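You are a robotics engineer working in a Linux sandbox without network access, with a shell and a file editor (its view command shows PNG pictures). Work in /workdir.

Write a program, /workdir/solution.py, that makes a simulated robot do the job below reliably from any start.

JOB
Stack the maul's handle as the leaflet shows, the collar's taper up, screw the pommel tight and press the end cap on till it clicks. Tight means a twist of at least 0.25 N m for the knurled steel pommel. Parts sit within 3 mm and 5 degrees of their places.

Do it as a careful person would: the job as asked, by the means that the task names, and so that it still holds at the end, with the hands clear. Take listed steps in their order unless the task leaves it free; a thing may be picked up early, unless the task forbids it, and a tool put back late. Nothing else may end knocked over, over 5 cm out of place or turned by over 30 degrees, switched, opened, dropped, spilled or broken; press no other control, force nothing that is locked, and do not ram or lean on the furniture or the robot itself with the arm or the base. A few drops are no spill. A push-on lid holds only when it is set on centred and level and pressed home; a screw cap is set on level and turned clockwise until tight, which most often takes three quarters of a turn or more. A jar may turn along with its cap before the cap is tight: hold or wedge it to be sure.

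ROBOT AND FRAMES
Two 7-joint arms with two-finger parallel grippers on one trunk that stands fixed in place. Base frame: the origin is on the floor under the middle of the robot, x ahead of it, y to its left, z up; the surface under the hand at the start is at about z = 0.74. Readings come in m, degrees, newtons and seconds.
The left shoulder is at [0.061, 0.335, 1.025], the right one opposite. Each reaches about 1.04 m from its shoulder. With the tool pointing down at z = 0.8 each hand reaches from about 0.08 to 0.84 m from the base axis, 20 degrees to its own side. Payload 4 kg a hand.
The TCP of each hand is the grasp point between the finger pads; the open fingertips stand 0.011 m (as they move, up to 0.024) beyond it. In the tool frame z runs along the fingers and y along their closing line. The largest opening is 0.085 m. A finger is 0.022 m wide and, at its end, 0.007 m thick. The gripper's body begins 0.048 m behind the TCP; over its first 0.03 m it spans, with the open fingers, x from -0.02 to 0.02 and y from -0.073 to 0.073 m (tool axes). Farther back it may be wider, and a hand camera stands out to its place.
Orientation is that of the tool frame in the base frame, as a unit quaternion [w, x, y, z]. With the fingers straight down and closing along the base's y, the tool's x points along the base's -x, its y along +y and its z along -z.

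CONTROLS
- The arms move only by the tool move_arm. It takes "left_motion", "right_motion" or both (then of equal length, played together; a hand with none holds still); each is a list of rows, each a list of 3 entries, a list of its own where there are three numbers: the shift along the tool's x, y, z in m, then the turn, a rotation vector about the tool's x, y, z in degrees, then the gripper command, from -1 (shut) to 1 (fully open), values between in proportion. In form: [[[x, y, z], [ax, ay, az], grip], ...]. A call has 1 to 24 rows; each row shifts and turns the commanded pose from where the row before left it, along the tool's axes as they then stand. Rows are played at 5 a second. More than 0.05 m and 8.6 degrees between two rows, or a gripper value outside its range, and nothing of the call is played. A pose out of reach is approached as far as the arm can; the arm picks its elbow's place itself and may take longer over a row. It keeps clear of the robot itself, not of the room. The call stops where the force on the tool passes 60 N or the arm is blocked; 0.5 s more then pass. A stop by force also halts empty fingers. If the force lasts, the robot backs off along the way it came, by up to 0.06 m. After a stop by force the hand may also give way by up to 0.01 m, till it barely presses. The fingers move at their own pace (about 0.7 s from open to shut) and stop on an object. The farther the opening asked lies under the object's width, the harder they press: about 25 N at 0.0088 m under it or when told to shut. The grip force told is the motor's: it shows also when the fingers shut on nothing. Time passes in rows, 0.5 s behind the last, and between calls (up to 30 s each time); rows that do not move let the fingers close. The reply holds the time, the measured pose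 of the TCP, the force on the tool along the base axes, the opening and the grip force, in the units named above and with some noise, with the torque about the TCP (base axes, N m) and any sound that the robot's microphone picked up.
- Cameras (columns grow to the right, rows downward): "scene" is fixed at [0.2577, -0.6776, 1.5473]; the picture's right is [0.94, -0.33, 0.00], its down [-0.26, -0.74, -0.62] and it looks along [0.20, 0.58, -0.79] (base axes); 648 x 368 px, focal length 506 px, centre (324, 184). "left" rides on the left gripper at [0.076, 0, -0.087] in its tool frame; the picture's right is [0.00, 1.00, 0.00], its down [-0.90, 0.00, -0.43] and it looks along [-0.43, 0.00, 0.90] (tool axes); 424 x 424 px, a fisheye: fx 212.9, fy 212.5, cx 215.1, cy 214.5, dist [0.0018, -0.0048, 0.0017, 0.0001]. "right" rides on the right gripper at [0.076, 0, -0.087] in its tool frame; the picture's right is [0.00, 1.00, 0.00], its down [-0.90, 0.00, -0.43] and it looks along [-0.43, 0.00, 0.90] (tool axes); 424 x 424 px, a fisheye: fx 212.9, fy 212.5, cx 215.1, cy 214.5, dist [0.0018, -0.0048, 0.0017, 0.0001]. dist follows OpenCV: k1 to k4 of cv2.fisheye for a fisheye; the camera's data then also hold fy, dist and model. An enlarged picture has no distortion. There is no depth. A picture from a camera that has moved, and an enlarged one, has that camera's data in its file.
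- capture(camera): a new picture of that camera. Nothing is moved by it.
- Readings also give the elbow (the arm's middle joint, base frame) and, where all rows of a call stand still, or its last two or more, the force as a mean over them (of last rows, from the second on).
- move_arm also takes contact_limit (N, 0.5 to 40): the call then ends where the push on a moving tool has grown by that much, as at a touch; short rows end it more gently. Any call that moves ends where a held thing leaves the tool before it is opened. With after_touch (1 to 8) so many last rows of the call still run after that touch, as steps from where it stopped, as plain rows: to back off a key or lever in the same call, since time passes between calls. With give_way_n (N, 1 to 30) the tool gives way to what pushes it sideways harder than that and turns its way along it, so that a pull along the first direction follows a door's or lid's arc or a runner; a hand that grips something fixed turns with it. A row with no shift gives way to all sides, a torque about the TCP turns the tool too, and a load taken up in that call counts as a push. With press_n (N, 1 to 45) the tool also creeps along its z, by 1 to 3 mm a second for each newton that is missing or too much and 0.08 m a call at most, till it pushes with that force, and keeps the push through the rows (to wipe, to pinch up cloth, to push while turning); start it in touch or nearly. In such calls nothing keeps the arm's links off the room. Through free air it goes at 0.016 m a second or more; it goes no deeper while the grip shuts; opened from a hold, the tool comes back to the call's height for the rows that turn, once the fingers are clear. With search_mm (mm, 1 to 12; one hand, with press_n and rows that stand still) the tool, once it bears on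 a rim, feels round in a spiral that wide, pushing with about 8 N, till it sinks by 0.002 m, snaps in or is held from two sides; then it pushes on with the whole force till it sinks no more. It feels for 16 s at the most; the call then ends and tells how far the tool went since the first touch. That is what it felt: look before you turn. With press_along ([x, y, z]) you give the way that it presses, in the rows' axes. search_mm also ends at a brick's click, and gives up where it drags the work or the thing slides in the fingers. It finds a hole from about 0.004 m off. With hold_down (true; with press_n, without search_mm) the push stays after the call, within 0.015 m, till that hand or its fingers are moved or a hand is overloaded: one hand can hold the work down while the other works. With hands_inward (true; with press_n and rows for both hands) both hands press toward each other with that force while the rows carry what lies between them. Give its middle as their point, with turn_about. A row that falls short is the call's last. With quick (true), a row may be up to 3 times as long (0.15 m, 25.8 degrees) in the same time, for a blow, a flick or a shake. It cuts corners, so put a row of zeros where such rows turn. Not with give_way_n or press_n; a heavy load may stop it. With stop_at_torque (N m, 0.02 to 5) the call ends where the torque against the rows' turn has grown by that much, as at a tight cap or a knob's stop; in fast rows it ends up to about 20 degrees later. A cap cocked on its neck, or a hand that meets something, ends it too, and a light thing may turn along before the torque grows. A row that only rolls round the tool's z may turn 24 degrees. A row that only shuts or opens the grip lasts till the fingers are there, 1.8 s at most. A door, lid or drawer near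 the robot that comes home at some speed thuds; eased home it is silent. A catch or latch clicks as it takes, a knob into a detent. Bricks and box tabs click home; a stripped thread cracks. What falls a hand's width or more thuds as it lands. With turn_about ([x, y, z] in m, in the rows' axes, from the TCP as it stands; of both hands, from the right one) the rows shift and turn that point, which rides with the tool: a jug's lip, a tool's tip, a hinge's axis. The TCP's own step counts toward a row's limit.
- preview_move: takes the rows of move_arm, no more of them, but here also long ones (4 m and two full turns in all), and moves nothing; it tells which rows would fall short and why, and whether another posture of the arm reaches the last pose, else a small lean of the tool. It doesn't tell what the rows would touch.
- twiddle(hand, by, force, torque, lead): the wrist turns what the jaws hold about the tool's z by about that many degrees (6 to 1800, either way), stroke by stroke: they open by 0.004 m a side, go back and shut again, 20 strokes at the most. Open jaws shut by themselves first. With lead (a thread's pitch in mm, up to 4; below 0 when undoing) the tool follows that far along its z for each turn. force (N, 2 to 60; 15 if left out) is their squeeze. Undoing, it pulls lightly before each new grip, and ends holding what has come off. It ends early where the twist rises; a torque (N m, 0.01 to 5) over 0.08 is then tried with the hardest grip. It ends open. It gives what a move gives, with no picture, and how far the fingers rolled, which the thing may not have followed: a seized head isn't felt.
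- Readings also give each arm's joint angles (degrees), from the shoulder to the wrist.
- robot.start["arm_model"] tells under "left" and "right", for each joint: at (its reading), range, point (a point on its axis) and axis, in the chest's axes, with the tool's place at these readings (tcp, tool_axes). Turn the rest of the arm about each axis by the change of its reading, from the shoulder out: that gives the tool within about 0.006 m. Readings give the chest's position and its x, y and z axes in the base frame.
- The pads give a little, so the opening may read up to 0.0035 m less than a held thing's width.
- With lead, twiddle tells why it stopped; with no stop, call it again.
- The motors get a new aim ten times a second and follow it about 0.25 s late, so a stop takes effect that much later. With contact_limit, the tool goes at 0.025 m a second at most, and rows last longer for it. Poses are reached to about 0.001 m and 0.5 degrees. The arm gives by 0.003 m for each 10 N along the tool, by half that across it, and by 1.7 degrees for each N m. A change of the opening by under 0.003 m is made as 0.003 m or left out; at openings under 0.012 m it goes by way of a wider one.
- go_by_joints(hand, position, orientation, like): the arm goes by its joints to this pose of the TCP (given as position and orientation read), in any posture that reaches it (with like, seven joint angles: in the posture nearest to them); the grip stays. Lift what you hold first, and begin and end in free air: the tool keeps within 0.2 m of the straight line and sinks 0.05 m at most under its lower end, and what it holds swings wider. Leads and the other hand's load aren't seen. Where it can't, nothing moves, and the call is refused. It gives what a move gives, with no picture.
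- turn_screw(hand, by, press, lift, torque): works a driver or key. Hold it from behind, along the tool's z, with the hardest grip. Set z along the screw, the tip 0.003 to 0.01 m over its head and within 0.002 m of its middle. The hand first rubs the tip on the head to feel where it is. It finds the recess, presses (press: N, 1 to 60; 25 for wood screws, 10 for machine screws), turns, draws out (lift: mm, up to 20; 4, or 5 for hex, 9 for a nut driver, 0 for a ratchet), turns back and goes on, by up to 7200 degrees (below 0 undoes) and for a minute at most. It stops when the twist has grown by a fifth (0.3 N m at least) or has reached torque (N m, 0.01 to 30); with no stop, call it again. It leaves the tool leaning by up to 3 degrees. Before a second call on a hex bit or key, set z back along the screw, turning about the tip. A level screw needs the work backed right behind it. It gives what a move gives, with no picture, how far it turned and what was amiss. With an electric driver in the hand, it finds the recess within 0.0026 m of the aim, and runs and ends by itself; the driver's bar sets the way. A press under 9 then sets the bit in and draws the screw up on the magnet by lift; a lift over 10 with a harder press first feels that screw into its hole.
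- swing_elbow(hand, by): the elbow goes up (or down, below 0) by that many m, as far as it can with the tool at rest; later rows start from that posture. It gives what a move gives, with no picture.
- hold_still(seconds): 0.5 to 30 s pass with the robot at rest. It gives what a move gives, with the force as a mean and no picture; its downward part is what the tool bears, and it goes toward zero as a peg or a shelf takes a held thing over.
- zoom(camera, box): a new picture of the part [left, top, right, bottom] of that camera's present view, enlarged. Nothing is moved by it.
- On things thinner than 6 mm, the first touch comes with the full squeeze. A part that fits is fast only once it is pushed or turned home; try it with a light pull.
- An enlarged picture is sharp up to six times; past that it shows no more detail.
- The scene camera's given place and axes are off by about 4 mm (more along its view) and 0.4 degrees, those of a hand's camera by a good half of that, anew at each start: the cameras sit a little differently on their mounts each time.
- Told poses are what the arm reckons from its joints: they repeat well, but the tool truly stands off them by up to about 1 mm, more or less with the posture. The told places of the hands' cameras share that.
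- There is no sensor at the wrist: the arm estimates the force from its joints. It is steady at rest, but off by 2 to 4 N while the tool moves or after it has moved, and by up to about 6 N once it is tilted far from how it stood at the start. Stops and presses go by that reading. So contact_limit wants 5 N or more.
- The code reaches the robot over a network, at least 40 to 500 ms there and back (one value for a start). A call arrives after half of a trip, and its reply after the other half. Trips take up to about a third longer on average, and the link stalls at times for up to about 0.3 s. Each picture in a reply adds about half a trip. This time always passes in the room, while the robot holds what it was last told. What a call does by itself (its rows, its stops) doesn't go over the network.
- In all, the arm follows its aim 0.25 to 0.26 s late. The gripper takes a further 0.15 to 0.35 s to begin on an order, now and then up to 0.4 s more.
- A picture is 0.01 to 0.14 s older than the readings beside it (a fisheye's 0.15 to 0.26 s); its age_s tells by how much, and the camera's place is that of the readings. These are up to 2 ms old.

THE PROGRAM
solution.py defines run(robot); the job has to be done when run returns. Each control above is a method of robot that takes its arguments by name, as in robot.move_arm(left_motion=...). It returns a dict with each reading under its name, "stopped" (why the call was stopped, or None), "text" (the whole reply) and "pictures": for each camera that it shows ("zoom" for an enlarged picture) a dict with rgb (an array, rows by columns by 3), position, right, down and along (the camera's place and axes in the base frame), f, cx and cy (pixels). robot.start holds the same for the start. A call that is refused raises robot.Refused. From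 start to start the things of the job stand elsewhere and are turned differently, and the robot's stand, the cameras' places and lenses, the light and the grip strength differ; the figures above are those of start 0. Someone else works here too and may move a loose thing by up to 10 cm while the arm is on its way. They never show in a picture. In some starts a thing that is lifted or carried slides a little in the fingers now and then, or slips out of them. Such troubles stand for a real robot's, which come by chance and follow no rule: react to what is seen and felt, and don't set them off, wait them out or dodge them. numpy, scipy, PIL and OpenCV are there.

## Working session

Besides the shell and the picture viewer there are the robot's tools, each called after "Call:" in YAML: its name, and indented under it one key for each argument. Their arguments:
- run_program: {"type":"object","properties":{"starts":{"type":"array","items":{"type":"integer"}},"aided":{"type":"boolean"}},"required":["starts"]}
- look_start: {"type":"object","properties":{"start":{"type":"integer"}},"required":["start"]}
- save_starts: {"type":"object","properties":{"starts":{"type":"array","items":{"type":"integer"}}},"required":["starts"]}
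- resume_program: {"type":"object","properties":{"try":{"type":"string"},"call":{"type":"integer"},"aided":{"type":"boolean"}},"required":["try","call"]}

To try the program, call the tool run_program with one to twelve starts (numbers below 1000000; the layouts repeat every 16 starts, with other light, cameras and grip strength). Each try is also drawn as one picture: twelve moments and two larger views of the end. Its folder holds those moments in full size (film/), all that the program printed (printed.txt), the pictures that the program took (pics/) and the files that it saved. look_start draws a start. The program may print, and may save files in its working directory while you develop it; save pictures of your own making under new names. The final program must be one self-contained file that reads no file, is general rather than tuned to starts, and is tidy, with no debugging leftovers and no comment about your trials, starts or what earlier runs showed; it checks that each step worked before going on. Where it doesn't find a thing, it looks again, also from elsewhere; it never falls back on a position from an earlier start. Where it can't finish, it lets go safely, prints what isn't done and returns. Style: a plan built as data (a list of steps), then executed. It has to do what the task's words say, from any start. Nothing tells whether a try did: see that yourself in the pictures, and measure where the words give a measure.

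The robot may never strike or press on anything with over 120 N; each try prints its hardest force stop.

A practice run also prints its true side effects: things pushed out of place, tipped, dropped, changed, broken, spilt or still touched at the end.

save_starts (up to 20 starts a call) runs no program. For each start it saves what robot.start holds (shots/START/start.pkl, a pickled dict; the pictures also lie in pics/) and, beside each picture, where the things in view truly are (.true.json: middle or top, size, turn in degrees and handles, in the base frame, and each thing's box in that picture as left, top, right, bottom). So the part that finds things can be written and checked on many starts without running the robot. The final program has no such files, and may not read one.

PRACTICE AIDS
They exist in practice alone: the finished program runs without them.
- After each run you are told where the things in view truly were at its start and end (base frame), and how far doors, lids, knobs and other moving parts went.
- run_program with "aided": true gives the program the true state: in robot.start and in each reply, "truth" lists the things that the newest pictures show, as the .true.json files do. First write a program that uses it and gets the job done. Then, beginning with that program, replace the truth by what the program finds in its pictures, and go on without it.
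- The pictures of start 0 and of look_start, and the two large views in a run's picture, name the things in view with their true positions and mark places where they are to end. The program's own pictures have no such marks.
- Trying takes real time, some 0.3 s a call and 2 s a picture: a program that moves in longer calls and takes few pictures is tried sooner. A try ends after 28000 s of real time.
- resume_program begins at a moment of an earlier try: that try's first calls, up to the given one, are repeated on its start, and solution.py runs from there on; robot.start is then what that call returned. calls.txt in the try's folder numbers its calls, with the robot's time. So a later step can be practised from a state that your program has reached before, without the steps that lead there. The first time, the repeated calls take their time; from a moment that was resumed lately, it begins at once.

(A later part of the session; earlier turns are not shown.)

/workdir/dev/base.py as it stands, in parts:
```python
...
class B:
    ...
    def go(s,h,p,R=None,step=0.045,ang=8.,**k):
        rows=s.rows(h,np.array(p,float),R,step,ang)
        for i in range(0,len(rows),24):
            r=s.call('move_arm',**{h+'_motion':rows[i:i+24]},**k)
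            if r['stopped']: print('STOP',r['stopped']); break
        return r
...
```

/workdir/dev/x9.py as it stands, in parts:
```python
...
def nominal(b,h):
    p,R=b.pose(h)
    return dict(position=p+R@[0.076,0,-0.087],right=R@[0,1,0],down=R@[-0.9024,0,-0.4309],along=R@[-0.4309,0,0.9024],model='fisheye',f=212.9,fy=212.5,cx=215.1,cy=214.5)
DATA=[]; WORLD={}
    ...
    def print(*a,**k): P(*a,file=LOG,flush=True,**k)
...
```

Call:
run_program:
  starts: [100,102,103,104,105,106,107,108]
  aided: true

```text
start 100: the program ran to its end; ended at 378 s after 271 calls; force stops 0; side effects: maul cap is still touched; picture: runs/015_start100/film.png
truly, at the start (base frame, m): maul head middle [0.257, 0.223, 0.851], turned 45.0 degrees; brass collar middle [0.492, -0.213, 0.76], turned 56.0 degrees; black leather washer middle [0.544, 0.249, 0.758], turned 143.0 degrees; red leather washer middle [0.227, -0.005, 0.758], turned 163.0 degrees; brass shim middle [0.362, -0.167, 0.763], turned -90.0 degrees; orange leather washer middle [0.504, 0.046, 0.759], turned -128.0 degrees; cream leather washer middle [0.288, -0.024, 0.759], turned 1.0 degrees; orange leather washer middle [0.519, -0.132, 0.759], turned 16.0 degrees; cream leather washer middle [0.361, 0.376, 0.759], turned -166.0 degrees; brass shim middle [0.365, 0.203, 0.763], turned -90.0 degrees; red leather washer middle [0.439, 0.063, 0.758], turned 54.0 degrees; black leather washer middle [0.571, 0.077, 0.753], turned -92.0 degrees; knurled steel pommel middle [0.33, 0.152, 0.76], turned 178.0 degrees; brass end cap middle [0.303, 0.07, 0.76], turned -179.0 degrees; yellow duster middle [0.562, 0.609, 0.763], its own corners [[0.671, 0.635, 0.742], [0.577, 0.618, 0.74],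 [0.485, 0.518, 0.741], [0.583, 0.638, 0.802]], 20% lying open; maul board middle [0.394, 0.063, 0.753], turned -90.0 degrees
truly, at the end (base frame, m): maul head middle [0.257, 0.223, 0.851], turned 45.0 degrees; brass collar middle [0.257, 0.223, 0.833], turned 54.0 degrees; black leather washer middle [0.257, 0.223, 0.843], turned 137.0 degrees; red leather washer middle [0.257, 0.223, 0.852], turned 125.0 degrees; orange leather washer middle [0.257, 0.223, 0.865], turned -134.0 degrees; cream leather washer middle [0.257, 0.223, 0.876], turned 4.0 degrees; orange leather washer middle [0.257, 0.223, 0.887], turned 15.0 degrees; cream leather washer middle [0.257, 0.223, 0.898], turned -165.0 degrees; brass shim middle [0.257, 0.223, 0.905], turned 167.0 degrees; red leather washer middle [0.257, 0.223, 0.911], turned 54.0 degrees; black leather washer middle [0.257, 0.223, 0.92], turned -96.0 degrees; knurled steel pommel middle [0.257, 0.223, 0.936], turned 171.0 degrees; brass end cap middle [0.258, 0.223, 0.953], turned 178.0 degrees; maul board middle [0.394, 0.063, 0.753], turned -90.0 degrees
flattened 0 [-0.012  0.002 -0.002]
done

start 102: the program ran to its end; ended at 390 s after 260 calls; force stops 0; side effects: maul black1 on the floor; maul head is still touched; maul guard0 is still touched; maul shim1 is still touched; maul red1 is still touched; maul cap is still touched; picture: runs/015_start102/film.png
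truly, at the start (base frame, m): maul head middle [0.284, -0.054, 0.851], turned -101.0 degrees; brass collar middle [0.544, -0.182, 0.76], turned 174.0 degrees; black leather washer middle [0.62, 0.398, 0.758], turned 33.0 degrees; red leather washer middle [0.37, -0.026, 0.758], turned 8.0 degrees; brass shim middle [0.421, -0.138, 0.763], turned -91.0 degrees; orange leather washer middle [0.509, 0.029, 0.759], turned -10.0 degrees; cream leather washer middle [0.502, 0.087, 0.759], turned 147.0 degrees; orange leather washer middle [0.467, -0.235, 0.759], turned 2.0 degrees; cream leather washer middle [0.408, 0.344, 0.759], turned 88.0 degrees; brass shim middle [0.429, 0.232, 0.763], turned -91.0 degrees; red leather washer middle [0.466, 0.178, 0.758], turned 35.0 degrees; black leather washer middle [0.611, -0.163, 0.758], turned -97.0 degrees; knurled steel pommel middle [0.337, 0.355, 0.76], turned -115.0 degrees; brass end cap middle [0.407, 0.094, 0.76], turned 180.0 degrees; maul board middle [0.456, 0.091, 0.753], turned -91.0 degrees; yellow duster middle [0.612, 0.609, 0.763], its own corners [[0.721, 0.635, 0.742], [0.627, 0.618, 0.74], [0.535, 0.518, 0.741], [0.633, 0.638, 0.802]], 20% lying open
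truly, at the end (base frame, m): maul head middle [0.15, -0.046, 0.768], turned -139.0 degrees; brass collar middle [0.166, -0.046, 0.76], turned 152.0 degrees; black leather washer middle [0.156, -0.046, 0.764], turned 43.0 degrees; red leather washer middle [0.148, -0.047, 0.768], turned 99.0 degrees; brass shim middle [0.143, -0.046, 0.771], turned -109.0 degrees; orange leather washer middle [0.137, -0.046, 0.775], turned -57.0 degrees; cream leather washer middle [0.127, -0.046, 0.78], turned 88.0 degrees; orange leather washer middle [0.118, -0.047, 0.786], turned -31.0 degrees; cream leather washer middle [0.108, -0.046, 0.791], turned 86.0 degrees; brass shim middle [0.151, -0.022, 0.755], turned -159.0 degrees; red leather washer middle [0.154, -0.012, 0.755], turned 3.0 degrees; knurled steel pommel middle [0.17, -0.048, 0.786], turned -98.0 degrees; brass end cap middle [0.151, -0.047, 0.939], turned 180.0 degrees; maul board middle [0.456, 0.091, 0.753], turned -91.0 degrees
SLID shim [ 0.0003 -0.0007 -0.0002] 4
HEAD MOVED 0.134 shim 280.0
heard shim thud
heard black thud
heard pommel thud
done

start 103: the program ran to its end; ended at 453 s after 262 calls; force stops 0; side effects: maul cap is still touched; picture: runs/015_start103/film.png
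truly, at the start (base frame, m): maul head middle [0.541, 0.027, 0.851], turned 81.0 degrees; brass collar middle [0.445, -0.305, 0.76], turned 119.0 degrees; black leather washer middle [0.617, 0.163, 0.758], turned 164.0 degrees; red leather washer middle [0.438, -0.115, 0.758], turned 36.0 degrees; brass shim middle [0.465, -0.243, 0.763], turned -91.0 degrees; orange leather washer middle [0.614, 0.03, 0.759], turned 162.0 degrees; cream leather washer middle [0.466, 0.022, 0.759], turned -38.0 degrees; orange leather washer middle [0.572, -0.256, 0.759], turned 24.0 degrees; cream leather washer middle [0.412, 0.203, 0.759], turned -148.0 degrees; brass shim middle [0.474, 0.127, 0.763], turned -91.0 degrees; red leather washer middle [0.55, 0.249, 0.758], turned -160.0 degrees; black leather washer middle [0.651, -0.04, 0.758], turned 161.0 degrees; knurled steel pommel middle [0.38, -0.067, 0.76], turned -178.0 degrees; brass end cap middle [0.523, -0.174, 0.76], turned -139.0 degrees; maul board middle [0.501, -0.014, 0.753], turned -91.0 degrees
truly, at the end (base frame, m): maul head middle [0.541, 0.027, 0.851], turned 81.0 degrees; brass collar middle [0.541, 0.027, 0.833], turned 119.0 degrees; black leather washer middle [0.54, 0.027, 0.843], turned 169.0 degrees; red leather washer middle [0.541, 0.027, 0.852], turned 38.0 degrees; orange leather washer middle [0.541, 0.027, 0.865], turned 29.0 degrees; cream leather washer middle [0.541, 0.027, 0.876], turned 9.0 degrees; orange leather washer middle [0.541, 0.027, 0.887], turned 24.0 degrees; cream leather washer middle [0.541, 0.027, 0.898], turned -156.0 degrees; brass shim middle [0.541, 0.027, 0.905], turned -77.0 degrees; red leather washer middle [0.541, 0.027, 0.911], turned -161.0 degrees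; black leather washer middle [0.541, 0.027, 0.92], turned 161.0 degrees; knurled steel pommel middle [0.541, 0.027, 0.936], turned -179.0 degrees; brass end cap middle [0.541, 0.028, 0.952], turned -139.0 degrees; maul board middle [0.501, -0.014, 0.753], turned -91.0 degrees; maul leaflet middle [0.851, -0.003, 0.873], turned -85.0 degrees; yellow duster middle [0.662, 0.509, 0.763], its own corners [[0.771, 0.535, 0.742], [0.677, 0.519, 0.74], [0.585, 0.418, 0.741], [0.682, 0.538, 0.802]], 20% lying open
MOVED cream 0.075 284.9
done

start 104: the program ran to its end; ended at 376 s after 273 calls; force stops 0; side effects: maul cap is still touched; picture: runs/015_start104/film.png
truly, at the start (base frame, m): maul head middle [0.528, -0.025, 0.851], turned 112.0 degrees; brass collar middle [0.419, -0.271, 0.76], turned -109.0 degrees; black leather washer middle [0.615, 0.212, 0.758], turned -133.0 degrees; red leather washer middle [0.396, -0.053, 0.758], turned 100.0 degrees; brass shim middle [0.462, -0.193, 0.763], turned -91.0 degrees; orange leather washer middle [0.656, 0.139, 0.759], turned -176.0 degrees; cream leather washer middle [0.476, 0.111, 0.759], turned 165.0 degrees; orange leather washer middle [0.535, -0.217, 0.759], turned -170.0 degrees; cream leather washer middle [0.448, 0.344, 0.759], turned -33.0 degrees; brass shim middle [0.471, 0.177, 0.763], turned -91.0 degrees; red leather washer middle [0.376, 0.21, 0.758], turned -122.0 degrees; black leather washer middle [0.67, -0.088, 0.754], turned 157.0 degrees; knurled steel pommel middle [0.568, 0.353, 0.76], turned -88.0 degrees; brass end cap middle [0.375, 0.057, 0.76], turned -148.0 degrees; maul board middle [0.497, 0.037, 0.753], turned -91.0 degrees
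truly, at the end (base frame, m): maul head middle [0.528, -0.025, 0.851], turned 112.0 degrees; brass collar middle [0.528, -0.025, 0.832], turned -92.0 degrees; black leather washer middle [0.528, -0.025, 0.843], turned -131.0 degrees; red leather washer middle [0.528, -0.025, 0.852], turned 104.0 degrees; orange leather washer middle [0.528, -0.025, 0.865], turned -176.0 degrees; cream leather washer middle [0.528, -0.026, 0.876], turned 167.0 degrees; orange leather washer middle [0.528, -0.026, 0.887], turned -167.0 degrees; cream leather washer middle [0.528, -0.026, 0.898], turned -36.0 degrees; brass shim middle [0.528, -0.025, 0.905], turned -81.0 degrees; red leather washer middle [0.528, -0.025, 0.911], turned -120.0 degrees; black leather washer middle [0.528, -0.025, 0.92], turned 165.0 degrees; knurled steel pommel middle [0.528, -0.025, 0.936], turned -91.0 degrees; brass end cap middle [0.528, -0.026, 0.949], turned -156.0 degrees; maul board middle [0.497, 0.037, 0.753], turned -91.0 degrees; maul leaflet middle [0.833, -0.092, 0.873], turned -82.0 degrees
flattened 0 [-0.013  0.001 -0.002]
done

start 105: the program ran to its end; ended at 372 s after 284 calls; force stops 0; side effects: maul cap is still touched; picture: runs/015_start105/film.png
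truly, at the start (base frame, m): maul head middle [0.468, 0.116, 0.851], turned -22.0 degrees; brass collar middle [0.453, -0.144, 0.76], turned -45.0 degrees; black leather washer middle [0.71, 0.263, 0.758], turned -43.0 degrees; red leather washer middle [0.51, -0.051, 0.758], turned 145.0 degrees; brass shim middle [0.542, -0.18, 0.763], turned -89.0 degrees; orange leather washer middle [0.644, 0.349, 0.759], turned 71.0 degrees; cream leather washer middle [0.433, 0.027, 0.759], turned -174.0 degrees; orange leather washer middle [0.653, -0.257, 0.759], turned -71.0 degrees; cream leather washer middle [0.568, 0.375, 0.759], turned -124.0 degrees; brass shim middle [0.534, 0.19, 0.763], turned -89.0 degrees; red leather washer middle [0.44, 0.304, 0.758], turned 37.0 degrees; black leather washer middle [0.709, -0.097, 0.758], turned -53.0 degrees; knurled steel pommel middle [0.604, 0.192, 0.76], turned 91.0 degrees; brass end cap middle [0.589, 0.018, 0.76], turned -176.0 degrees; maul board middle [0.567, 0.051, 0.753], turned -89.0 degrees
truly, at the end (base frame, m): maul head middle [0.469, 0.116, 0.851], turned -22.0 degrees; brass collar middle [0.469, 0.116, 0.832], turned -43.0 degrees; black leather washer middle [0.469, 0.115, 0.843], turned -52.0 degrees; red leather washer middle [0.469, 0.116, 0.852], turned 137.0 degrees; orange leather washer middle [0.469, 0.115, 0.865], turned 73.0 degrees; cream leather washer middle [0.469, 0.115, 0.876], turned 162.0 degrees; orange leather washer middle [0.469, 0.116, 0.887], turned -71.0 degrees; cream leather washer middle [0.469, 0.115, 0.898], turned -124.0 degrees; brass shim middle [0.468, 0.116, 0.905], turned 165.0 degrees; red leather washer middle [0.469, 0.116, 0.911], turned 39.0 degrees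; black leather washer middle [0.469, 0.116, 0.92], turned -51.0 degrees; knurled steel pommel middle [0.469, 0.116, 0.936], turned 96.0 degrees; brass end cap middle [0.468, 0.116, 0.949], turned -174.0 degrees; maul board middle [0.567, 0.051, 0.753], turned -89.0 degrees; maul leaflet middle [0.9, 0.1, 0.873], turned -98.0 degrees
SLIP pommel stopped in row 5 (left hand): the held thing left the tool; the commanded pose is now the measured one None 1.5 [0.6039 0.1913 0.9513] 0.0
   now [([0.598, 0.189, 0.764], 15)] from [0.604 0.192 0.76 ]
flattened 0 [-0.004 -0.001  0.   ]
done

start 106: the program ran to its end; ended at 365 s after 268 calls; force stops 0; side effects: maul cap is still touched; picture: runs/015_start106/film.png
truly, at the start (base frame, m): maul head middle [0.414, 0.161, 0.851], turned 95.0 degrees; brass collar middle [0.394, -0.076, 0.76], turned -137.0 degrees; black leather washer middle [0.661, 0.428, 0.758], turned -15.0 degrees; red leather washer middle [0.448, 0.0, 0.758], turned 61.0 degrees; brass shim middle [0.475, -0.115, 0.763], turned -90.0 degrees; orange leather washer middle [0.67, 0.223, 0.759], turned -113.0 degrees; cream leather washer middle [0.385, 0.274, 0.759], turned 47.0 degrees; orange leather washer middle [0.617, -0.181, 0.759], turned -91.0 degrees; cream leather washer middle [0.521, 0.323, 0.759], turned 72.0 degrees; brass shim middle [0.475, 0.255, 0.763], turned -90.0 degrees; red leather washer middle [0.552, 0.385, 0.758], turned -135.0 degrees; black leather washer middle [0.595, 0.013, 0.758], turned -15.0 degrees; knurled steel pommel middle [0.555, 0.071, 0.76], turned 92.0 degrees; brass end cap middle [0.446, 0.093, 0.76], turned 156.0 degrees; maul board middle [0.505, 0.115, 0.753], turned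 -90.0 degrees
truly, at the end (base frame, m): maul head middle [0.413, 0.162, 0.851], turned 95.0 degrees; brass collar middle [0.413, 0.162, 0.832], turned -132.0 degrees; black leather washer middle [0.413, 0.161, 0.843], turned -22.0 degrees; red leather washer middle [0.413, 0.161, 0.852], turned 68.0 degrees; brass shim middle [0.413, 0.161, 0.858], turned -82.0 degrees; orange leather washer middle [0.413, 0.162, 0.865], turned -109.0 degrees; cream leather washer middle [0.413, 0.162, 0.876], turned 88.0 degrees; orange leather washer middle [0.413, 0.162, 0.887], turned -100.0 degrees; cream leather washer middle [0.413, 0.161, 0.898], turned 77.0 degrees; brass shim middle [0.413, 0.161, 0.905], turned 169.0 degrees; red leather washer middle [0.413, 0.161, 0.911], turned -135.0 degrees; black leather washer middle [0.413, 0.161, 0.92], turned -15.0 degrees; knurled steel pommel middle [0.413, 0.162, 0.936], turned 90.0 degrees; brass end cap middle [0.413, 0.162, 0.949], turned 167.0 degrees; maul board middle [0.505, 0.115, 0.753], turned -90.0 degrees
EMPTY cream 0.0
SLIP cream None None 5.1 [0.4136 0.1618 1.021 ] 0.0
   now [([0.568, 0.287, 0.759], 0)] from [0.521 0.323 0.759]
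SLID red [-0.0021  0.      0.0005] 0
done

start 107: the program ran to its end; ended at 436 s after 258 calls; force stops 0; side effects: maul cap is still touched; picture: runs/015_start107/film.png
truly, at the start (base frame, m): maul head middle [0.363, 0.069, 0.851], turned -48.0 degrees; brass collar middle [0.394, -0.245, 0.76], turned 129.0 degrees; black leather washer middle [0.642, 0.202, 0.758], turned 97.0 degrees; red leather washer middle [0.447, 0.093, 0.758], turned 154.0 degrees; brass shim middle [0.478, -0.201, 0.763], turned -88.0 degrees; orange leather washer middle [0.646, 0.109, 0.759], turned 2.0 degrees; cream leather washer middle [0.369, -0.104, 0.759], turned -31.0 degrees; orange leather washer middle [0.549, -0.263, 0.759], turned -138.0 degrees; cream leather washer middle [0.466, 0.335, 0.759], turned 28.0 degrees; brass shim middle [0.466, 0.169, 0.763], turned -88.0 degrees; red leather washer middle [0.452, -0.039, 0.758], turned 98.0 degrees; black leather washer middle [0.673, -0.238, 0.758], turned 39.0 degrees; knurled steel pommel middle [0.372, -0.032, 0.76], turned 124.0 degrees; brass end cap middle [0.502, 0.033, 0.76], turned -118.0 degrees; maul board middle [0.5, 0.03, 0.753], turned -88.0 degrees
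truly, at the end (base frame, m): maul head middle [0.363, 0.069, 0.851], turned -48.0 degrees; brass collar middle [0.363, 0.069, 0.832], turned 136.0 degrees; black leather washer middle [0.363, 0.069, 0.843], turned 98.0 degrees; red leather washer middle [0.363, 0.069, 0.852], turned 85.0 degrees; brass shim middle [0.363, 0.069, 0.858], turned -80.0 degrees; orange leather washer middle [0.363, 0.069, 0.865], turned 28.0 degrees; cream leather washer middle [0.363, 0.069, 0.876], turned -18.0 degrees; orange leather washer middle [0.363, 0.069, 0.887], turned -135.0 degrees; cream leather washer middle [0.363, 0.069, 0.898], turned 27.0 degrees; brass shim middle [0.363, 0.069, 0.905], turned -85.0 degrees; red leather washer middle [0.363, 0.069, 0.911], turned 93.0 degrees; black leather washer middle [0.363, 0.069, 0.92], turned 42.0 degrees; knurled steel pommel middle [0.363, 0.069, 0.936], turned -103.0 degrees; brass end cap middle [0.364, 0.069, 0.949], turned -113.0 degrees; maul board middle [0.5, 0.03, 0.753], turned -88.0 degrees
done

start 108: the program ran to its end; ended at 325 s after 257 calls; force stops 0; side effects: maul cap is still touched; picture: runs/015_start108/film.png
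truly, at the start (base frame, m): maul head middle [0.355, 0.2, 0.851], turned 128.0 degrees; brass collar middle [0.475, -0.346, 0.76], turned 25.0 degrees; black leather washer middle [0.609, 0.126, 0.758], turned -91.0 degrees; red leather washer middle [0.286, -0.122, 0.758], turned -61.0 degrees; brass shim middle [0.425, -0.265, 0.763], turned -90.0 degrees; orange leather washer middle [0.586, -0.07, 0.759], turned -51.0 degrees; cream leather washer middle [0.372, -0.17, 0.759], turned 160.0 degrees; orange leather washer middle [0.591, -0.249, 0.759], turned 158.0 degrees; cream leather washer middle [0.474, 0.247, 0.759], turned 25.0 degrees; brass shim middle [0.425, 0.105, 0.763], turned -90.0 degrees; red leather washer middle [0.4, -0.06, 0.758], turned 148.0 degrees; black leather washer middle [0.557, -0.14, 0.758], turned -54.0 degrees; knurled steel pommel middle [0.366, 0.015, 0.76], turned 87.0 degrees; brass end cap middle [0.445, -0.158, 0.76], turned 8.0 degrees; maul board middle [0.455, -0.035, 0.753], turned -90.0 degrees; maul leaflet middle [0.742, 0.025, 0.873], turned -91.0 degrees
truly, at the end (base frame, m): maul head middle [0.355, 0.2, 0.851], turned 128.0 degrees; brass collar middle [0.355, 0.2, 0.832], turned 25.0 degrees; black leather washer middle [0.355, 0.2, 0.843], turned -90.0 degrees; red leather washer middle [0.355, 0.2, 0.852], turned -60.0 degrees; orange leather washer middle [0.355, 0.2, 0.865], turned -50.0 degrees; cream leather washer middle [0.355, 0.2, 0.876], turned 166.0 degrees; orange leather washer middle [0.355, 0.2, 0.887], turned 160.0 degrees; cream leather washer middle [0.355, 0.2, 0.898], turned 26.0 degrees; brass shim middle [0.355, 0.2, 0.905], turned -88.0 degrees; red leather washer middle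 [0.355, 0.2, 0.911], turned 149.0 degrees; black leather washer middle [0.355, 0.2, 0.92], turned -54.0 degrees; knurled steel pommel middle [0.355, 0.2, 0.936], turned 88.0 degrees; brass end cap middle [0.355, 0.2, 0.949], turned 9.0 degrees; maul board middle [0.455, -0.035, 0.753], turned -90.0 degrees; yellow duster middle [0.612, 0.509, 0.763], its own corners [[0.721, 0.535, 0.742], [0.627, 0.518, 0.74], [0.535, 0.418, 0.741], [0.633, 0.538, 0.802]], 20% lying open; maul leaflet middle [0.742, 0.025, 0.873], turned -91.0 degrees
done
```

```bash
cd /workdir; grep -n -A14 "^cream" runs/015_start102/log.txt | tail -16 | cut -c1-230; cat > dev/ds.py <<'E'
import pickle,cv2,numpy as np,glob
def load(run):
    D=pickle.load(open(f'/workdir/runs/{run}/data.pkl','rb'))
    for d in D:
        d['pic']['rgb']=cv2.imdecode(d['pic']['rgb'],1); d['run']=run
    return D
def runs(pat='01[4-9]'): return sorted(p.split('/')[-2] for p in glob.glob(f'/workdir/runs/{pat}_*/data.pkl'))
def sheet(ims,out,cols=4,size=360,labels=None):
    o=[]
    for k,i in enumerate(ims):
        i=np.ascontiguousarray(i[:,:,::-1]); h,w=i.shape[:2]; s=size/max(h,w)
        i=cv2.resize(i,(int(w*s),int(h*s)),interpolation=cv2.INTER_AREA if s<1 else cv2.INTER_CUBIC)
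        o.append(i)
    hh=max(i.shape[0] for i in o); ww=max(i.shape[1] for i in o); oo=[]
    for k,i in enumerate(o):
        c=np.zeros((hh,ww,3),np.uint8); c[:i.shape[0],:i.shape[1]]=i
        if labels: cv2.putText(c,str(labels[k]),(3,12),0,0.42,(0,0,0),3); cv2.putText(c,str(labels[k]),(3,12),0,0.42,(0,255,255),1)
        oo.append(c)
    while len(oo)%cols: oo.append(np.zeros_like(oo[0]))
    cv2.imwrite('/workdir/v/'+out,np.vstack([np.hstack(oo[i:i+cols]) for i in range(0,len(oo),cols)]))
E
cd dev; python3 -c "
from ds import *
D=load('015_start102')
S=[d for d in D if 262<d['clock']<292]
for d in S: print(d['tag'],d['clock'],d['arm'],d['pose'][0],[ (t['centre'],t['tilt']) for t in d['truth'] if 'head' in t['name']])
sheet([d['pic']['rgb'] for d in S],'a.png',4,300,[d['tag'] for d in S])
"
```

```text
36-short right [-0.0002  0.0016  0.0002] [37.3, 7.5, 60.1, 95.6, -6.5, 80.7, 83.8]
37:cream left t 249.2 p [0.4084, 0.3444, 0.7786] q [-0.002, 0.714, -0.7, -0.002] F [-0.3, 0.7, 0.7] M [-0.12, 0.0, -0.02] open 0.0339 22.5 None
38-thread left t 257.7 p [0.2841, -0.0534, 0.9551] q [-0.001, 0.708, -0.706, -0.002] F [0.0, 1.4, 0.1] M [-0.16, 0.03, 0.09] open 0.0339 22.8 None
39-low left t 259.9 p [0.284, -0.0536, 0.9198] q [0.0, 0.708, -0.706, 0.001] F [-0.8, 3.1, 0.5] M [-0.33, 0.07, 0.04] open 0.0339 22.7 None
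40-{'heard': 'thud'}
41-shim left t 274.8 p [0.4283, 0.2323, 0.7825] q [0.001, -0.704, 0.71, 0.002] F [0.4, -0.2, 1.0] M [0.07, 0.15, -0.08] open 0.0326 23.0 None
42-thread left t 285.3 p [0.1504, -0.0465, 0.9518] q [0.0, 0.708, -0.707, 0.002] F [-0.5, 1.0, -0.4] M [-0.14, 0.09, 0.05] open 0.0323 22.7 None
43-low left t 287.1 p [0.1499, -0.046, 0.9253] q [0.001, 0.707, -0.707, -0.001] F [-0.9, -0.9, -0.3] M [0.04, 0.05, -0.06] open 0.0323 22.5 None
44-short left [-0.0015  0.0002  0.0027] [28.2, 18.4, 10.5, 90.6, -3.3, 71.1, 74.0]
45-red left t 302.9 p [0.4666, 0.1781, 0.7796] q [0.0, -0.7, 0.714, -0.002] F [0.4, 1.5, 1.0] M [-0.29, 0.11, 0.02] open 0.0317 22.7 None
46-thread left t 311.5 p [0.1499, -0.0467, 0.9553] q [0.001, 0.708, -0.706, 0.0] F [-1.0, 0.9, 0.2] M [-0.07, -0.13, -0.01] open 0.0317 22.6 None
47-low left t 313.1 p [0.1499, -0.0473, 0.9346] q [0.001, 0.708, -0.706, 0.0] F [-0.5, 1.2, 0.1] M [-0.13, 0.07, 0.02] open 0.0317 22.9 None
48-{'left_mean force': [-1.26, 2.11, -0.26], 'right_mean force': [1.55, -1.24, 0.46]}
49-short right [ 0.0016 -0.002  -0.0007] [35.0, 42.3, 41.8, 58.3, -26.4, 87.9, 91.7]
50-black right t 330.9 p [0.6111, -0.1638, 0.7791] q [0.001, 0.691, 0.722, -0.001] F [1.2, -0.7, 2.2] M [0.03, 0.14, 0.02] open 0.0294 22.5 None
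51-thread right t 339.7 p [0.1507, -0.0477, 0.9547] q [0.0, 0.709, 0.705, 0.0] F [1.1, 0.1, 0.9] M [-0.02, 0.09, -0.03] open 0.0294 22.4 None
after 263.4 left [ 0.2839 -0.0539  1.0098] [([0.15, -0.047, 0.768], 61)]
hover 269.6 left [0.4291 0.2325 0.83  ] [([0.15, -0.046, 0.768], 61)]
hoverraw 269.6 left [0.4291 0.2325 0.83  ] [([0.15, -0.046, 0.768], 61)]
place 280.0 left [ 0.2841 -0.0547  1.02  ] [([0.15, -0.046, 0.768], 61)]
place 281.8 left [ 0.1494 -0.045   1.0202] [([0.15, -0.046, 0.768], 61)]
low 287.1 left [ 0.1499 -0.046   0.9253] [([0.15, -0.046, 0.768], 61)]
after 290.0 left [ 0.1499 -0.0457  1.0101] [([0.15, -0.046, 0.768], 61)]
```

View /workdir/v/a.png

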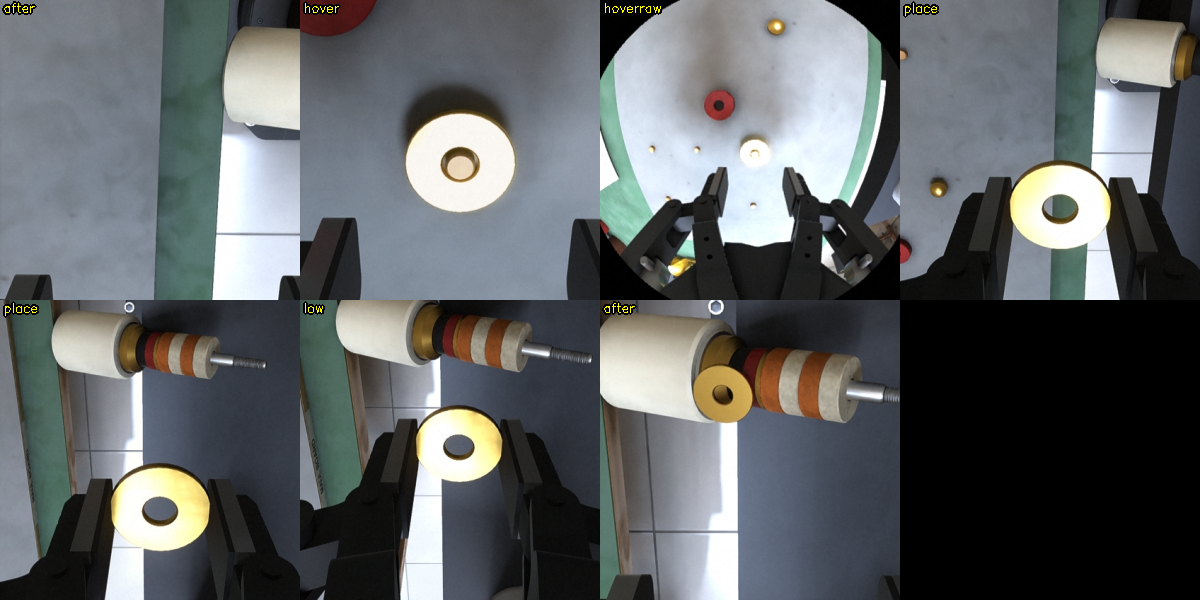

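```bash
cd /workdir
cd dev; python3 -c "
from ds import *
ims=[];lab=[]
for r in ['014_start21','015_start102','015_start105']:
    D=load(r)
    S=[d for d in D if d['tag']=='raw'][:1]+[d for d in D if d['tag']=='survey'][:3]+[d for d in D if d['tag']=='fingers'][:1]
    ims+=[d['pic']['rgb'] for d in S]; lab+=[r[-3:]+d['tag'] for d in S]
sheet(ims,'a.png',5,320,lab)
"
```

```text
(no output)
```

View /workdir/v/a.png

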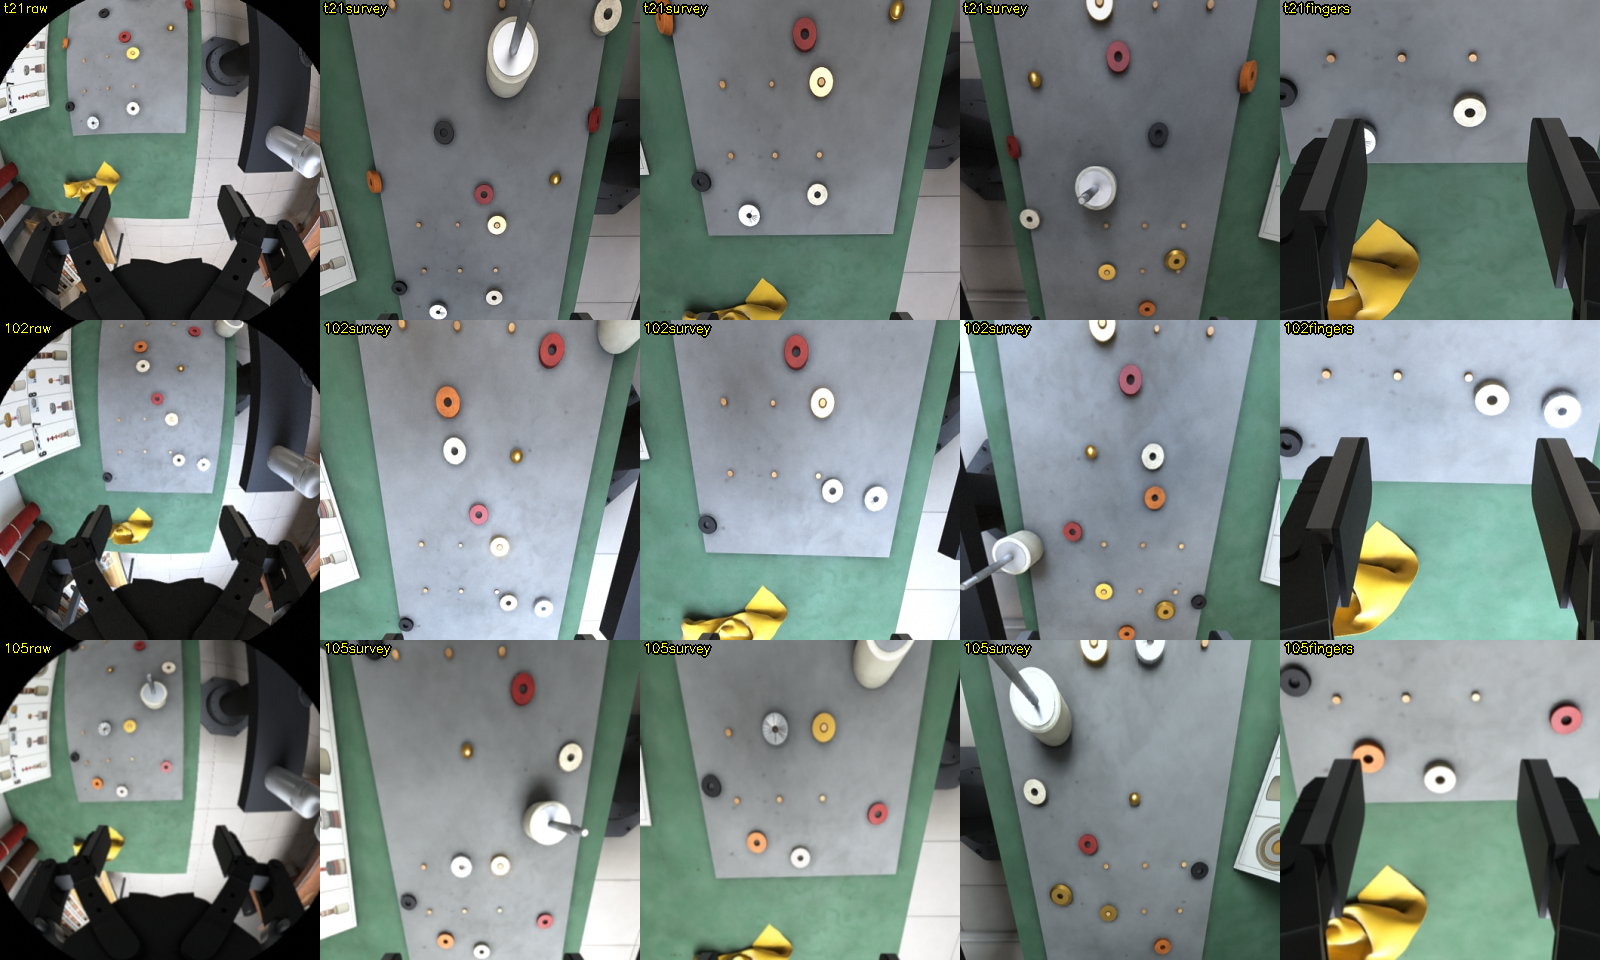

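```bash
cd /workdir; mkdir -p src; cat > src/10_head.py <<'E'
"""Assembles the leather-handled maul: stacks the handle, screws the pommel tight and presses the cap on."""
import math
from dataclasses import dataclass, field

import cv2
import numpy as np
from scipy import ndimage
from scipy.spatial.transform import Rotation

MM = 0.001
UP = np.array([0.0, 0.0, 1.0])
TABLE_Z = 0.740
BOARD_Z = 0.754
BOARD_HALF = np.array([0.17, 0.36])
SHIM_RISE = 0.008
HEAD_HEIGHT = 0.072
TANG_HEIGHT = 0.193


def unit(vector):
    return np.asarray(vector, float) / np.linalg.norm(vector)


def apart(a, b):
    """Distance between two places as seen from above."""
    return math.hypot(a[0] - b[0], a[1] - b[1])


def at_height(point, z):
    return np.array([point[0], point[1], z])


def heading(degrees):
    return np.array([math.cos(math.radians(degrees)), math.sin(math.radians(degrees)), 0.0])


def bearing(vector):
    return math.degrees(math.atan2(vector[1], vector[0]))


def turn(vector_degrees):
    return Rotation.from_rotvec(vector_degrees, degrees=True).as_matrix()


def tilt_of(axis):
    return math.degrees(math.acos(np.clip(axis[2], -1.0, 1.0)))


E
cat > src/20_shapes.py <<'E'
# ---------------------------------------------------------------- shapes

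class Shape:
    """A turned solid, given by its section: (radius, height) corners in mm, counter-clockwise."""

    CELL = 0.25 * MM

    def __init__(self, section, unsure=(0.0, 0.0)):
        corners = np.array(section, float) * MM
        self.radius, self.height = corners.max(axis=0)
        self.corners = corners - [0.0, self.height / 2]
        self.unsure = np.array(unsure) - self.height / 2
        sides = np.roll(corners, -1, axis=0) - corners
        self.normals = np.c_[sides[:, 1], -sides[:, 0]] / np.linalg.norm(sides, axis=1)[:, None]
        cells = np.round(corners / self.CELL).astype(np.int32) + [0, 2]
        solid = np.zeros(cells.max(axis=0)[::-1] + 3, np.uint8)
        self.solid = cv2.erode(cv2.fillPoly(solid, [cells], 1), np.ones((5, 5), np.uint8)) > 0

    def hides(self, points, eye):
        """Which of the points, in the shape's own axes, lie behind it as seen from the eye."""
        rays = eye - points
        rays /= np.linalg.norm(rays, axis=1)[:, None]
        steps = np.geomspace(0.8 * MM, math.hypot(2 * self.radius, self.height), 36)
        probes = points[:, None] + rays[:, None] * steps[:, None]
        rows = np.clip((probes[..., 2] + self.height / 2) / self.CELL + 2.5, 0, self.solid.shape[0] - 1)
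        columns = np.minimum(np.hypot(probes[..., 0], probes[..., 1]) / self.CELL + 0.5, self.solid.shape[1] - 1)
        return self.solid[rows.astype(int), columns.astype(int)].any(axis=1)

    def outline(self, centre, axis, eye):
        """Points on the edges that the eye sees, and the edges' directions there."""
        toward = eye - centre
        across = unit(np.cross(axis, toward + 1e-6))
        frame = np.c_[np.cross(across, axis), across, axis]
        eye = toward @ frame
        spacing = self.radius / 12
        points, tangents = [], []
        for i, (r, z) in enumerate(self.corners):
            normal, next_corner = self.normals[i], self.corners[(i + 1) % len(self.corners)]
            if r > 0:
                angles = np.linspace(0, 2 * np.pi, max(24, int(2 * np.pi * r / spacing)), endpoint=False)
                c, s = np.cos(angles), np.sin(angles)
                before, after = (n[0] * (eye[0] * c - r) + n[1] * (eye[2] - z) > 0
                                 for n in (self.normals[i - 1], normal))
                crease = self.normals[i - 1] @ normal < 0.8
                seen = (before ^ after) | (before & after & crease)
                points.append(np.c_[r * c, r * s, np.full_like(c, z)][seen])
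                tangents.append(np.c_[-s, c, 0 * c][seen])
            graze = (r - normal[1] * (eye[2] - z) / normal[0]) / eye[0] if normal[0] > 0.05 else 2.0
            if abs(graze) < 1:
                side = next_corner - (r, z)
                count = max(1, int(np.linalg.norm(side) / spacing))
                line = (r, z) + side * ((np.arange(count) + 0.5) / count)[:, None]
                for s in (math.sqrt(1 - graze ** 2), -math.sqrt(1 - graze ** 2)):
                    points.append(np.c_[line[:, 0] * graze, line[:, 0] * s, line[:, 1]])
                    tangents.append(np.tile(unit([side[0] * graze, side[0] * s, side[1]]), (count, 1)))
        points, tangents = np.vstack(points), np.vstack(tangents)
        keep = ~self.hides(points, eye) & ~((points[:, 2] > self.unsure[0]) & (points[:, 2] < self.unsure[1]))
        return centre + points[keep] @ frame.T, tangents[keep] @ frame.T


def ring(radius, height, bore=5.5):
    return Shape([(bore, 0), (radius, 0), (radius, height), (bore, height)])


SHAPES = {
    "collar": Shape([(5.5, 0), (21, 0), (21, 6.5), (15, 13), (5.5, 13)]),
    "black": ring(15, 9),
    "red": ring(16, 9),
    "orange": ring(17, 11),
    "cream": ring(17, 11),
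    "shim": ring(16.5, 3),
    "pommel": ring(18.2, 13, bore=4.3),
    "cap": Shape([(0, 0), (9, 0), (9, 7), (7.9, 9.2), (5.9, 11.3), (3.2, 12.6), (0, 13)]),
}


def maul_shape(stacked):
    """The head with its tang and the given parts on it; the loose parts' own edges are left out."""
    section = [(0, 0), (29, 0), (29, 68), (27, 70), (23.5, 70), (23.5, 72)]
    z = HEAD_HEIGHT / MM
    for kind in stacked:
        radius, height = SHAPES[kind].radius / MM - 0.01 * len(section), SHAPES[kind].height / MM
        section += [(radius, z), (radius, z + height)]
        z += height
    unsure = (HEAD_HEIGHT + MM / 10, (z + 0.1) * MM) if stacked else (0.0, 0.0)
    if z < 169:
        section += [(4.75, z), (4.75, 170)]
        z = 170
    if z < 191:
        section += [(4, z), (4, 192), (3, 193)]
    return Shape(section + [(0, max(z, TANG_HEIGHT / MM))], unsure)


E
cat > src/30_view.py <<'E'
# ---------------------------------------------------------------- pictures

class Camera:
    """Where a camera stands and how it maps the room to pixels."""

    def __init__(self, data, shift=0.0):
        self.eye = np.asarray(data["position"], float) + shift
        self.axes = np.c_[data["right"], data["down"], data["along"]]
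        self.focal = np.array([data["f"], data.get("fy", data["f"])])
        self.middle = np.array([data["cx"], data["cy"]])
        self.fisheye = data.get("model") == "fisheye"
        self.dist = data.get("dist")

    def project(self, points):
        local = (np.asarray(points) - self.eye) @ self.axes
        if not self.fisheye:
            return self.middle + self.focal * local[..., :2] / np.maximum(local[..., 2:], 1e-3)
        off_axis = np.linalg.norm(local[..., :2], axis=-1, keepdims=True) + 1e-9
        angle = np.arctan2(off_axis, local[..., 2:])
        angle = angle * (1 + sum(k * angle ** (2 * i + 2) for i, k in enumerate(self.dist)))
        return self.middle + self.focal * local[..., :2] * angle / off_axis

    def on_level(self, point, z):
        """Where the line of sight through the point meets the level z."""
        return self.eye + (point - self.eye) * (z - self.eye[2]) / (point[2] - self.eye[2])


def sample(image, pixels):
    """The image's values at the given pixels, which may have any leading shape."""
    flat = np.asarray(pixels, np.float32).reshape(-1, 2)
    width = min(len(flat), 1024)
    padded = np.resize(flat, (-(-len(flat) // width), width, 2))
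    values = cv2.remap(image, padded, None, cv2.INTER_LINEAR, borderMode=cv2.BORDER_REPLICATE)
    return values.reshape(-1, *image.shape[2:])[:len(flat)].reshape(*np.shape(pixels)[:-1], *image.shape[2:])


def edge_tensor(rgb, blur):
    """Per pixel the three numbers that give the colour edge's strength across any direction."""
    smooth = cv2.GaussianBlur(np.log(rgb.astype(np.float32) + 30), (0, 0), blur)
    gx, gy = (cv2.Sobel(smooth, -1, dx, 1 - dx, scale=1 / 8) for dx in (1, 0))
    return np.dstack([(gx * gx).mean(axis=2), (gx * gy).mean(axis=2), (gy * gy).mean(axis=2)])


def strength_across(tensor, normals):
    nx, ny = normals[..., 0], normals[..., 1]
    return np.sqrt(np.maximum(tensor[..., 0] * nx * nx + 2 * tensor[..., 1] * nx * ny + tensor[..., 2] * ny * ny, 0))


class View(Camera):
    """A picture, with the means to lay the edges of a model onto it."""

    def __init__(self, picture, shift=0.0):
        super().__init__(picture, shift)
        self.rgb = np.ascontiguousarray(picture["rgb"])
        self.tensor = edge_tensor(self.rgb, 1.0)
        self.faint = 0.008 + 1.5 * float(np.median(np.sqrt(self.tensor[..., 0] + self.tensor[..., 2])))

    def shows(self, pixels, margin=2):
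        size = np.array(self.rgb.shape[1::-1])
        inside = ((pixels >= margin) & (pixels < size - margin)).all(axis=-1)
        return inside & (np.linalg.norm(pixels - size / 2, axis=-1) < 0.52 * size[0]) if self.fisheye else inside

    def trace(self, points, tangents):
        """The pixels of edge points and the edges' normals in the picture."""
        pixels = self.project(points)
        along = self.project(points + 1e-4 * tangents) - pixels
        normals = along[:, ::-1] * [1, -1]
        return pixels, normals / (np.linalg.norm(normals, axis=1)[:, None] + 1e-12)

    def strength(self, pixels, normals):
        return strength_across(sample(self.tensor, pixels), normals) * self.shows(pixels)

    def agreement(self, points, tangents):
        """From 0 to 1: how much of the model's outline lies on sharp edges of the picture."""
        pixels, normals = self.trace(points, tangents)
        steps = np.array([-4.0, -0.6, 0.0, 0.6, 4.0])
        across = self.strength(pixels[:, None] + normals[:, None] * steps[:, None], normals[:, None])
        along = self.strength(pixels, normals[:, ::-1] * [1, -1])
        ridge = across[:, 1:4].max(axis=1) - np.maximum(across[:, [0, 4]].mean(axis=1), 0.7 * along)
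        ridge = np.maximum(ridge, 0)
        return float(np.mean(ridge / (ridge + self.faint)))

    def slide(self, points, tangents, ways, reach):
        """The shift along two ways, up to the reach, that lays the outline best on the edges, and its worth."""
        pixels, normals = self.trace(points, tangents)
        rates = np.stack([(self.project(points + 1e-4 * way) - pixels) / 1e-4 for way in ways])
        count = int(min(reach * np.linalg.norm(rates, axis=2).mean(axis=1).max() / 1.5, 22)) + 1
        steps = np.linspace(-reach, reach, 2 * count + 1)
        shifts = np.stack(np.meshgrid(steps, steps), axis=-1).reshape(-1, 2)
        few = slice(None, None, max(1, len(points) // 70))
        edges = self.strength(pixels[few] + np.einsum("sw,wnk->snk", shifts, rates[:, few]), normals[few])
        worth = (edges / (edges + 2 * self.faint)).mean(axis=1)
        return shifts[worth.argmax()] @ np.array(ways), float(worth.max())

    def snap(self, points, tangents, motions, slack, spans=(5, 4, 3, 2, 2)):
        """Amounts of the given small motions of the points that put them on the nearest edges.

        Each motion is an array like the points; slack is how far each may plausibly go."""
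        motions, amounts = np.array(motions), np.zeros(len(motions))
        stiffness = np.diag(1 / np.square(slack))
        for span in spans:
            moved = points + np.tensordot(amounts, motions, 1)
            pixels, normals = self.trace(moved, tangents)
            steps = np.arange(-span - 0.5, span + 0.75, 0.5)
            edges = self.strength(pixels[:, None] + normals[:, None] * steps[:, None], normals[:, None])
            peaks = (edges[:, 1:-1] > edges[:, :-2]) & (edges[:, 1:-1] >= edges[:, 2:])
            best = 1 + (np.sqrt(edges[:, 1:-1]) * peaks * np.exp(-0.5 * (steps[1:-1] / span) ** 2)).argmax(axis=1)
            low, top, high = (edges[np.arange(len(best)), best + k] for k in (-1, 0, 1))
            gaps = steps[best] + np.clip(0.25 * (high - low) / np.maximum(2 * top - low - high, 1e-9), -0.5, 0.5)
            trust = peaks.any(axis=1) * top ** 2 / (top ** 2 + self.faint ** 2)
            rates = ((self.project(moved + 1e-4 * motions) - pixels) / 1e-4 * normals).sum(axis=2).T
            change = np.zeros(len(motions))
            for _ in range(4):
                weights = 0.25 * trust / (1 + ((gaps - rates @ change) / (0.4 * span)) ** 2)
                change = np.linalg.solve(rates.T @ (weights[:, None] * rates) + stiffness,
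                                         rates.T @ (weights * gaps) - stiffness @ amounts)
            amounts += change
        return amounts

    def fit(self, shape, centre, axis, reach, height_slack, tilt_slack):
        """The shape's centre, axis and agreement after moving it onto the picture's edges."""
        level = np.eye(3)[:2]
        if reach:
            centre = centre + self.slide(*shape.outline(centre, axis, self.eye), level, reach)[0]
        start = centre
        for spans in ((5, 4, 3), (3, 2, 2)):
            points, tangents = shape.outline(centre, axis, self.eye)
            points = points + (start - centre)
            hinges = np.linalg.svd(axis[None])[2][1:]
            motions = [np.broadcast_to(way, points.shape) for way in np.eye(3)]
            motions += [np.cross(hinge, points - start) for hinge in hinges]
            slack = [0.02, 0.02, height_slack] + [math.radians(tilt_slack)] * 2
            first = np.r_[centre - start, 0, 0]
            amounts = self.snap(points, tangents, motions, slack, spans, first)
            centre, axis = start + amounts[:3], turn(np.degrees(amounts[3:] @ hinges)) @ axis
        return centre, axis, self.agreement(*shape.outline(centre, axis, self.eye))


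E
python3 - <<'E'
s=open('/workdir/src/30_view.py').read()
s=s.replace("def snap(self, points, tangents, motions, slack, spans=(5, 4, 3, 2, 2)):","def snap(self, points, tangents, motions, slack, spans=(5, 4, 3, 2, 2), first=0.0):")
s=s.replace("motions, amounts = np.array(motions), np.zeros(len(motions))","motions, amounts = np.array(motions), np.zeros(len(motions)) + first")
open('/workdir/src/30_view.py','w').write(s)
E
cat > dev/lib.py <<'E'
import glob
from ds import *
for _f in sorted(glob.glob('/workdir/src/[1-4]*.py')): exec(compile(open(_f).read(),_f,'exec'))
def draw(v,pts,img=None,col=(0,255,0),k=2):
    if img is None: img=cv2.resize(v.rgb,None,fx=k,fy=k,interpolation=cv2.INTER_CUBIC)
    for u in v.project(pts): cv2.circle(img,(int((u[0]+.5)*k*8-4),int((u[1]+.5)*k*8-4)),6,col,-1,cv2.LINE_AA,3)
    return img
def kind_of(t):
    for k in SHAPES:
        if k in t['name']: return k
def target(d,zmin=0,zmax=0.8):
    p=d['pose'][0]
    u=[t for t in d['truth'] if d['name'] in t['name'] and zmin<t['centre'][2]<zmax]
    return min(u,key=lambda t:apart(t['centre'],p)) if u else None
E
cd dev; cat > t1.py <<'E'
from lib import *
D=load('015_start107')
M=[np.c_[d['pic']['right'],d['pic']['down'],d['pic']['along']].T@d['pose'][1] for d in D]
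print(np.mean(M,0).round(4),np.std(M,0).max())
print(np.mean([d['pose'][1].T@(d['pic']['position']-d['pose'][0]) for d in D],0))
ims=[];lab=[]
for d in D:
    if d['tag']=='hover' and d['name'] not in lab:
        v=View(d['pic']); t=target(d); S=SHAPES[d['name']]
        c,a,s=v.fit(S,np.array(t['centre']),UP,0.006,0.003,0.1)
        print(d['name'],d['arm'],(d['pose'][1].T@(c-t['centre'])*1000).round(1),round(s,2),round(v.faint,3))
        u=v.project(c).astype(int)*2
        ims.append(draw(v,S.outline(c,a,v.eye)[0])[max(0,u[1]-200):u[1]+200,max(0,u[0]-200):u[0]+200]); lab.append(d['name'])
sheet(ims,'a.png',4,400,lab)
E
python3 t1.py
```

```text
[[-1.500e-03  1.000e+00  0.000e+00]
 [-9.028e-01 -1.300e-03 -4.301e-01]
 [-4.301e-01 -7.000e-04  9.028e-01]] 0.0017601876959757947
[ 7.60658218e-02 -9.84149027e-05 -8.70797244e-02]
collar right [-0.6 -0.2 -1.1] 0.6 0.017
black left [-0.7  1.   0.6] 0.75 0.013
red left [-0.4  1.6  0.6] 0.78 0.013
shim right [-0.1 -0.8  1.3] 0.66 0.017
orange left [-0.9  0.5  1.6] 0.77 0.013
cream right [-0.7 -0.9  1.5] 0.86 0.018
pommel right [-2.3 -1.8  1.4] 0.69 0.021
cap left [-1.2  0.7  0.4] 0.75 0.012
```

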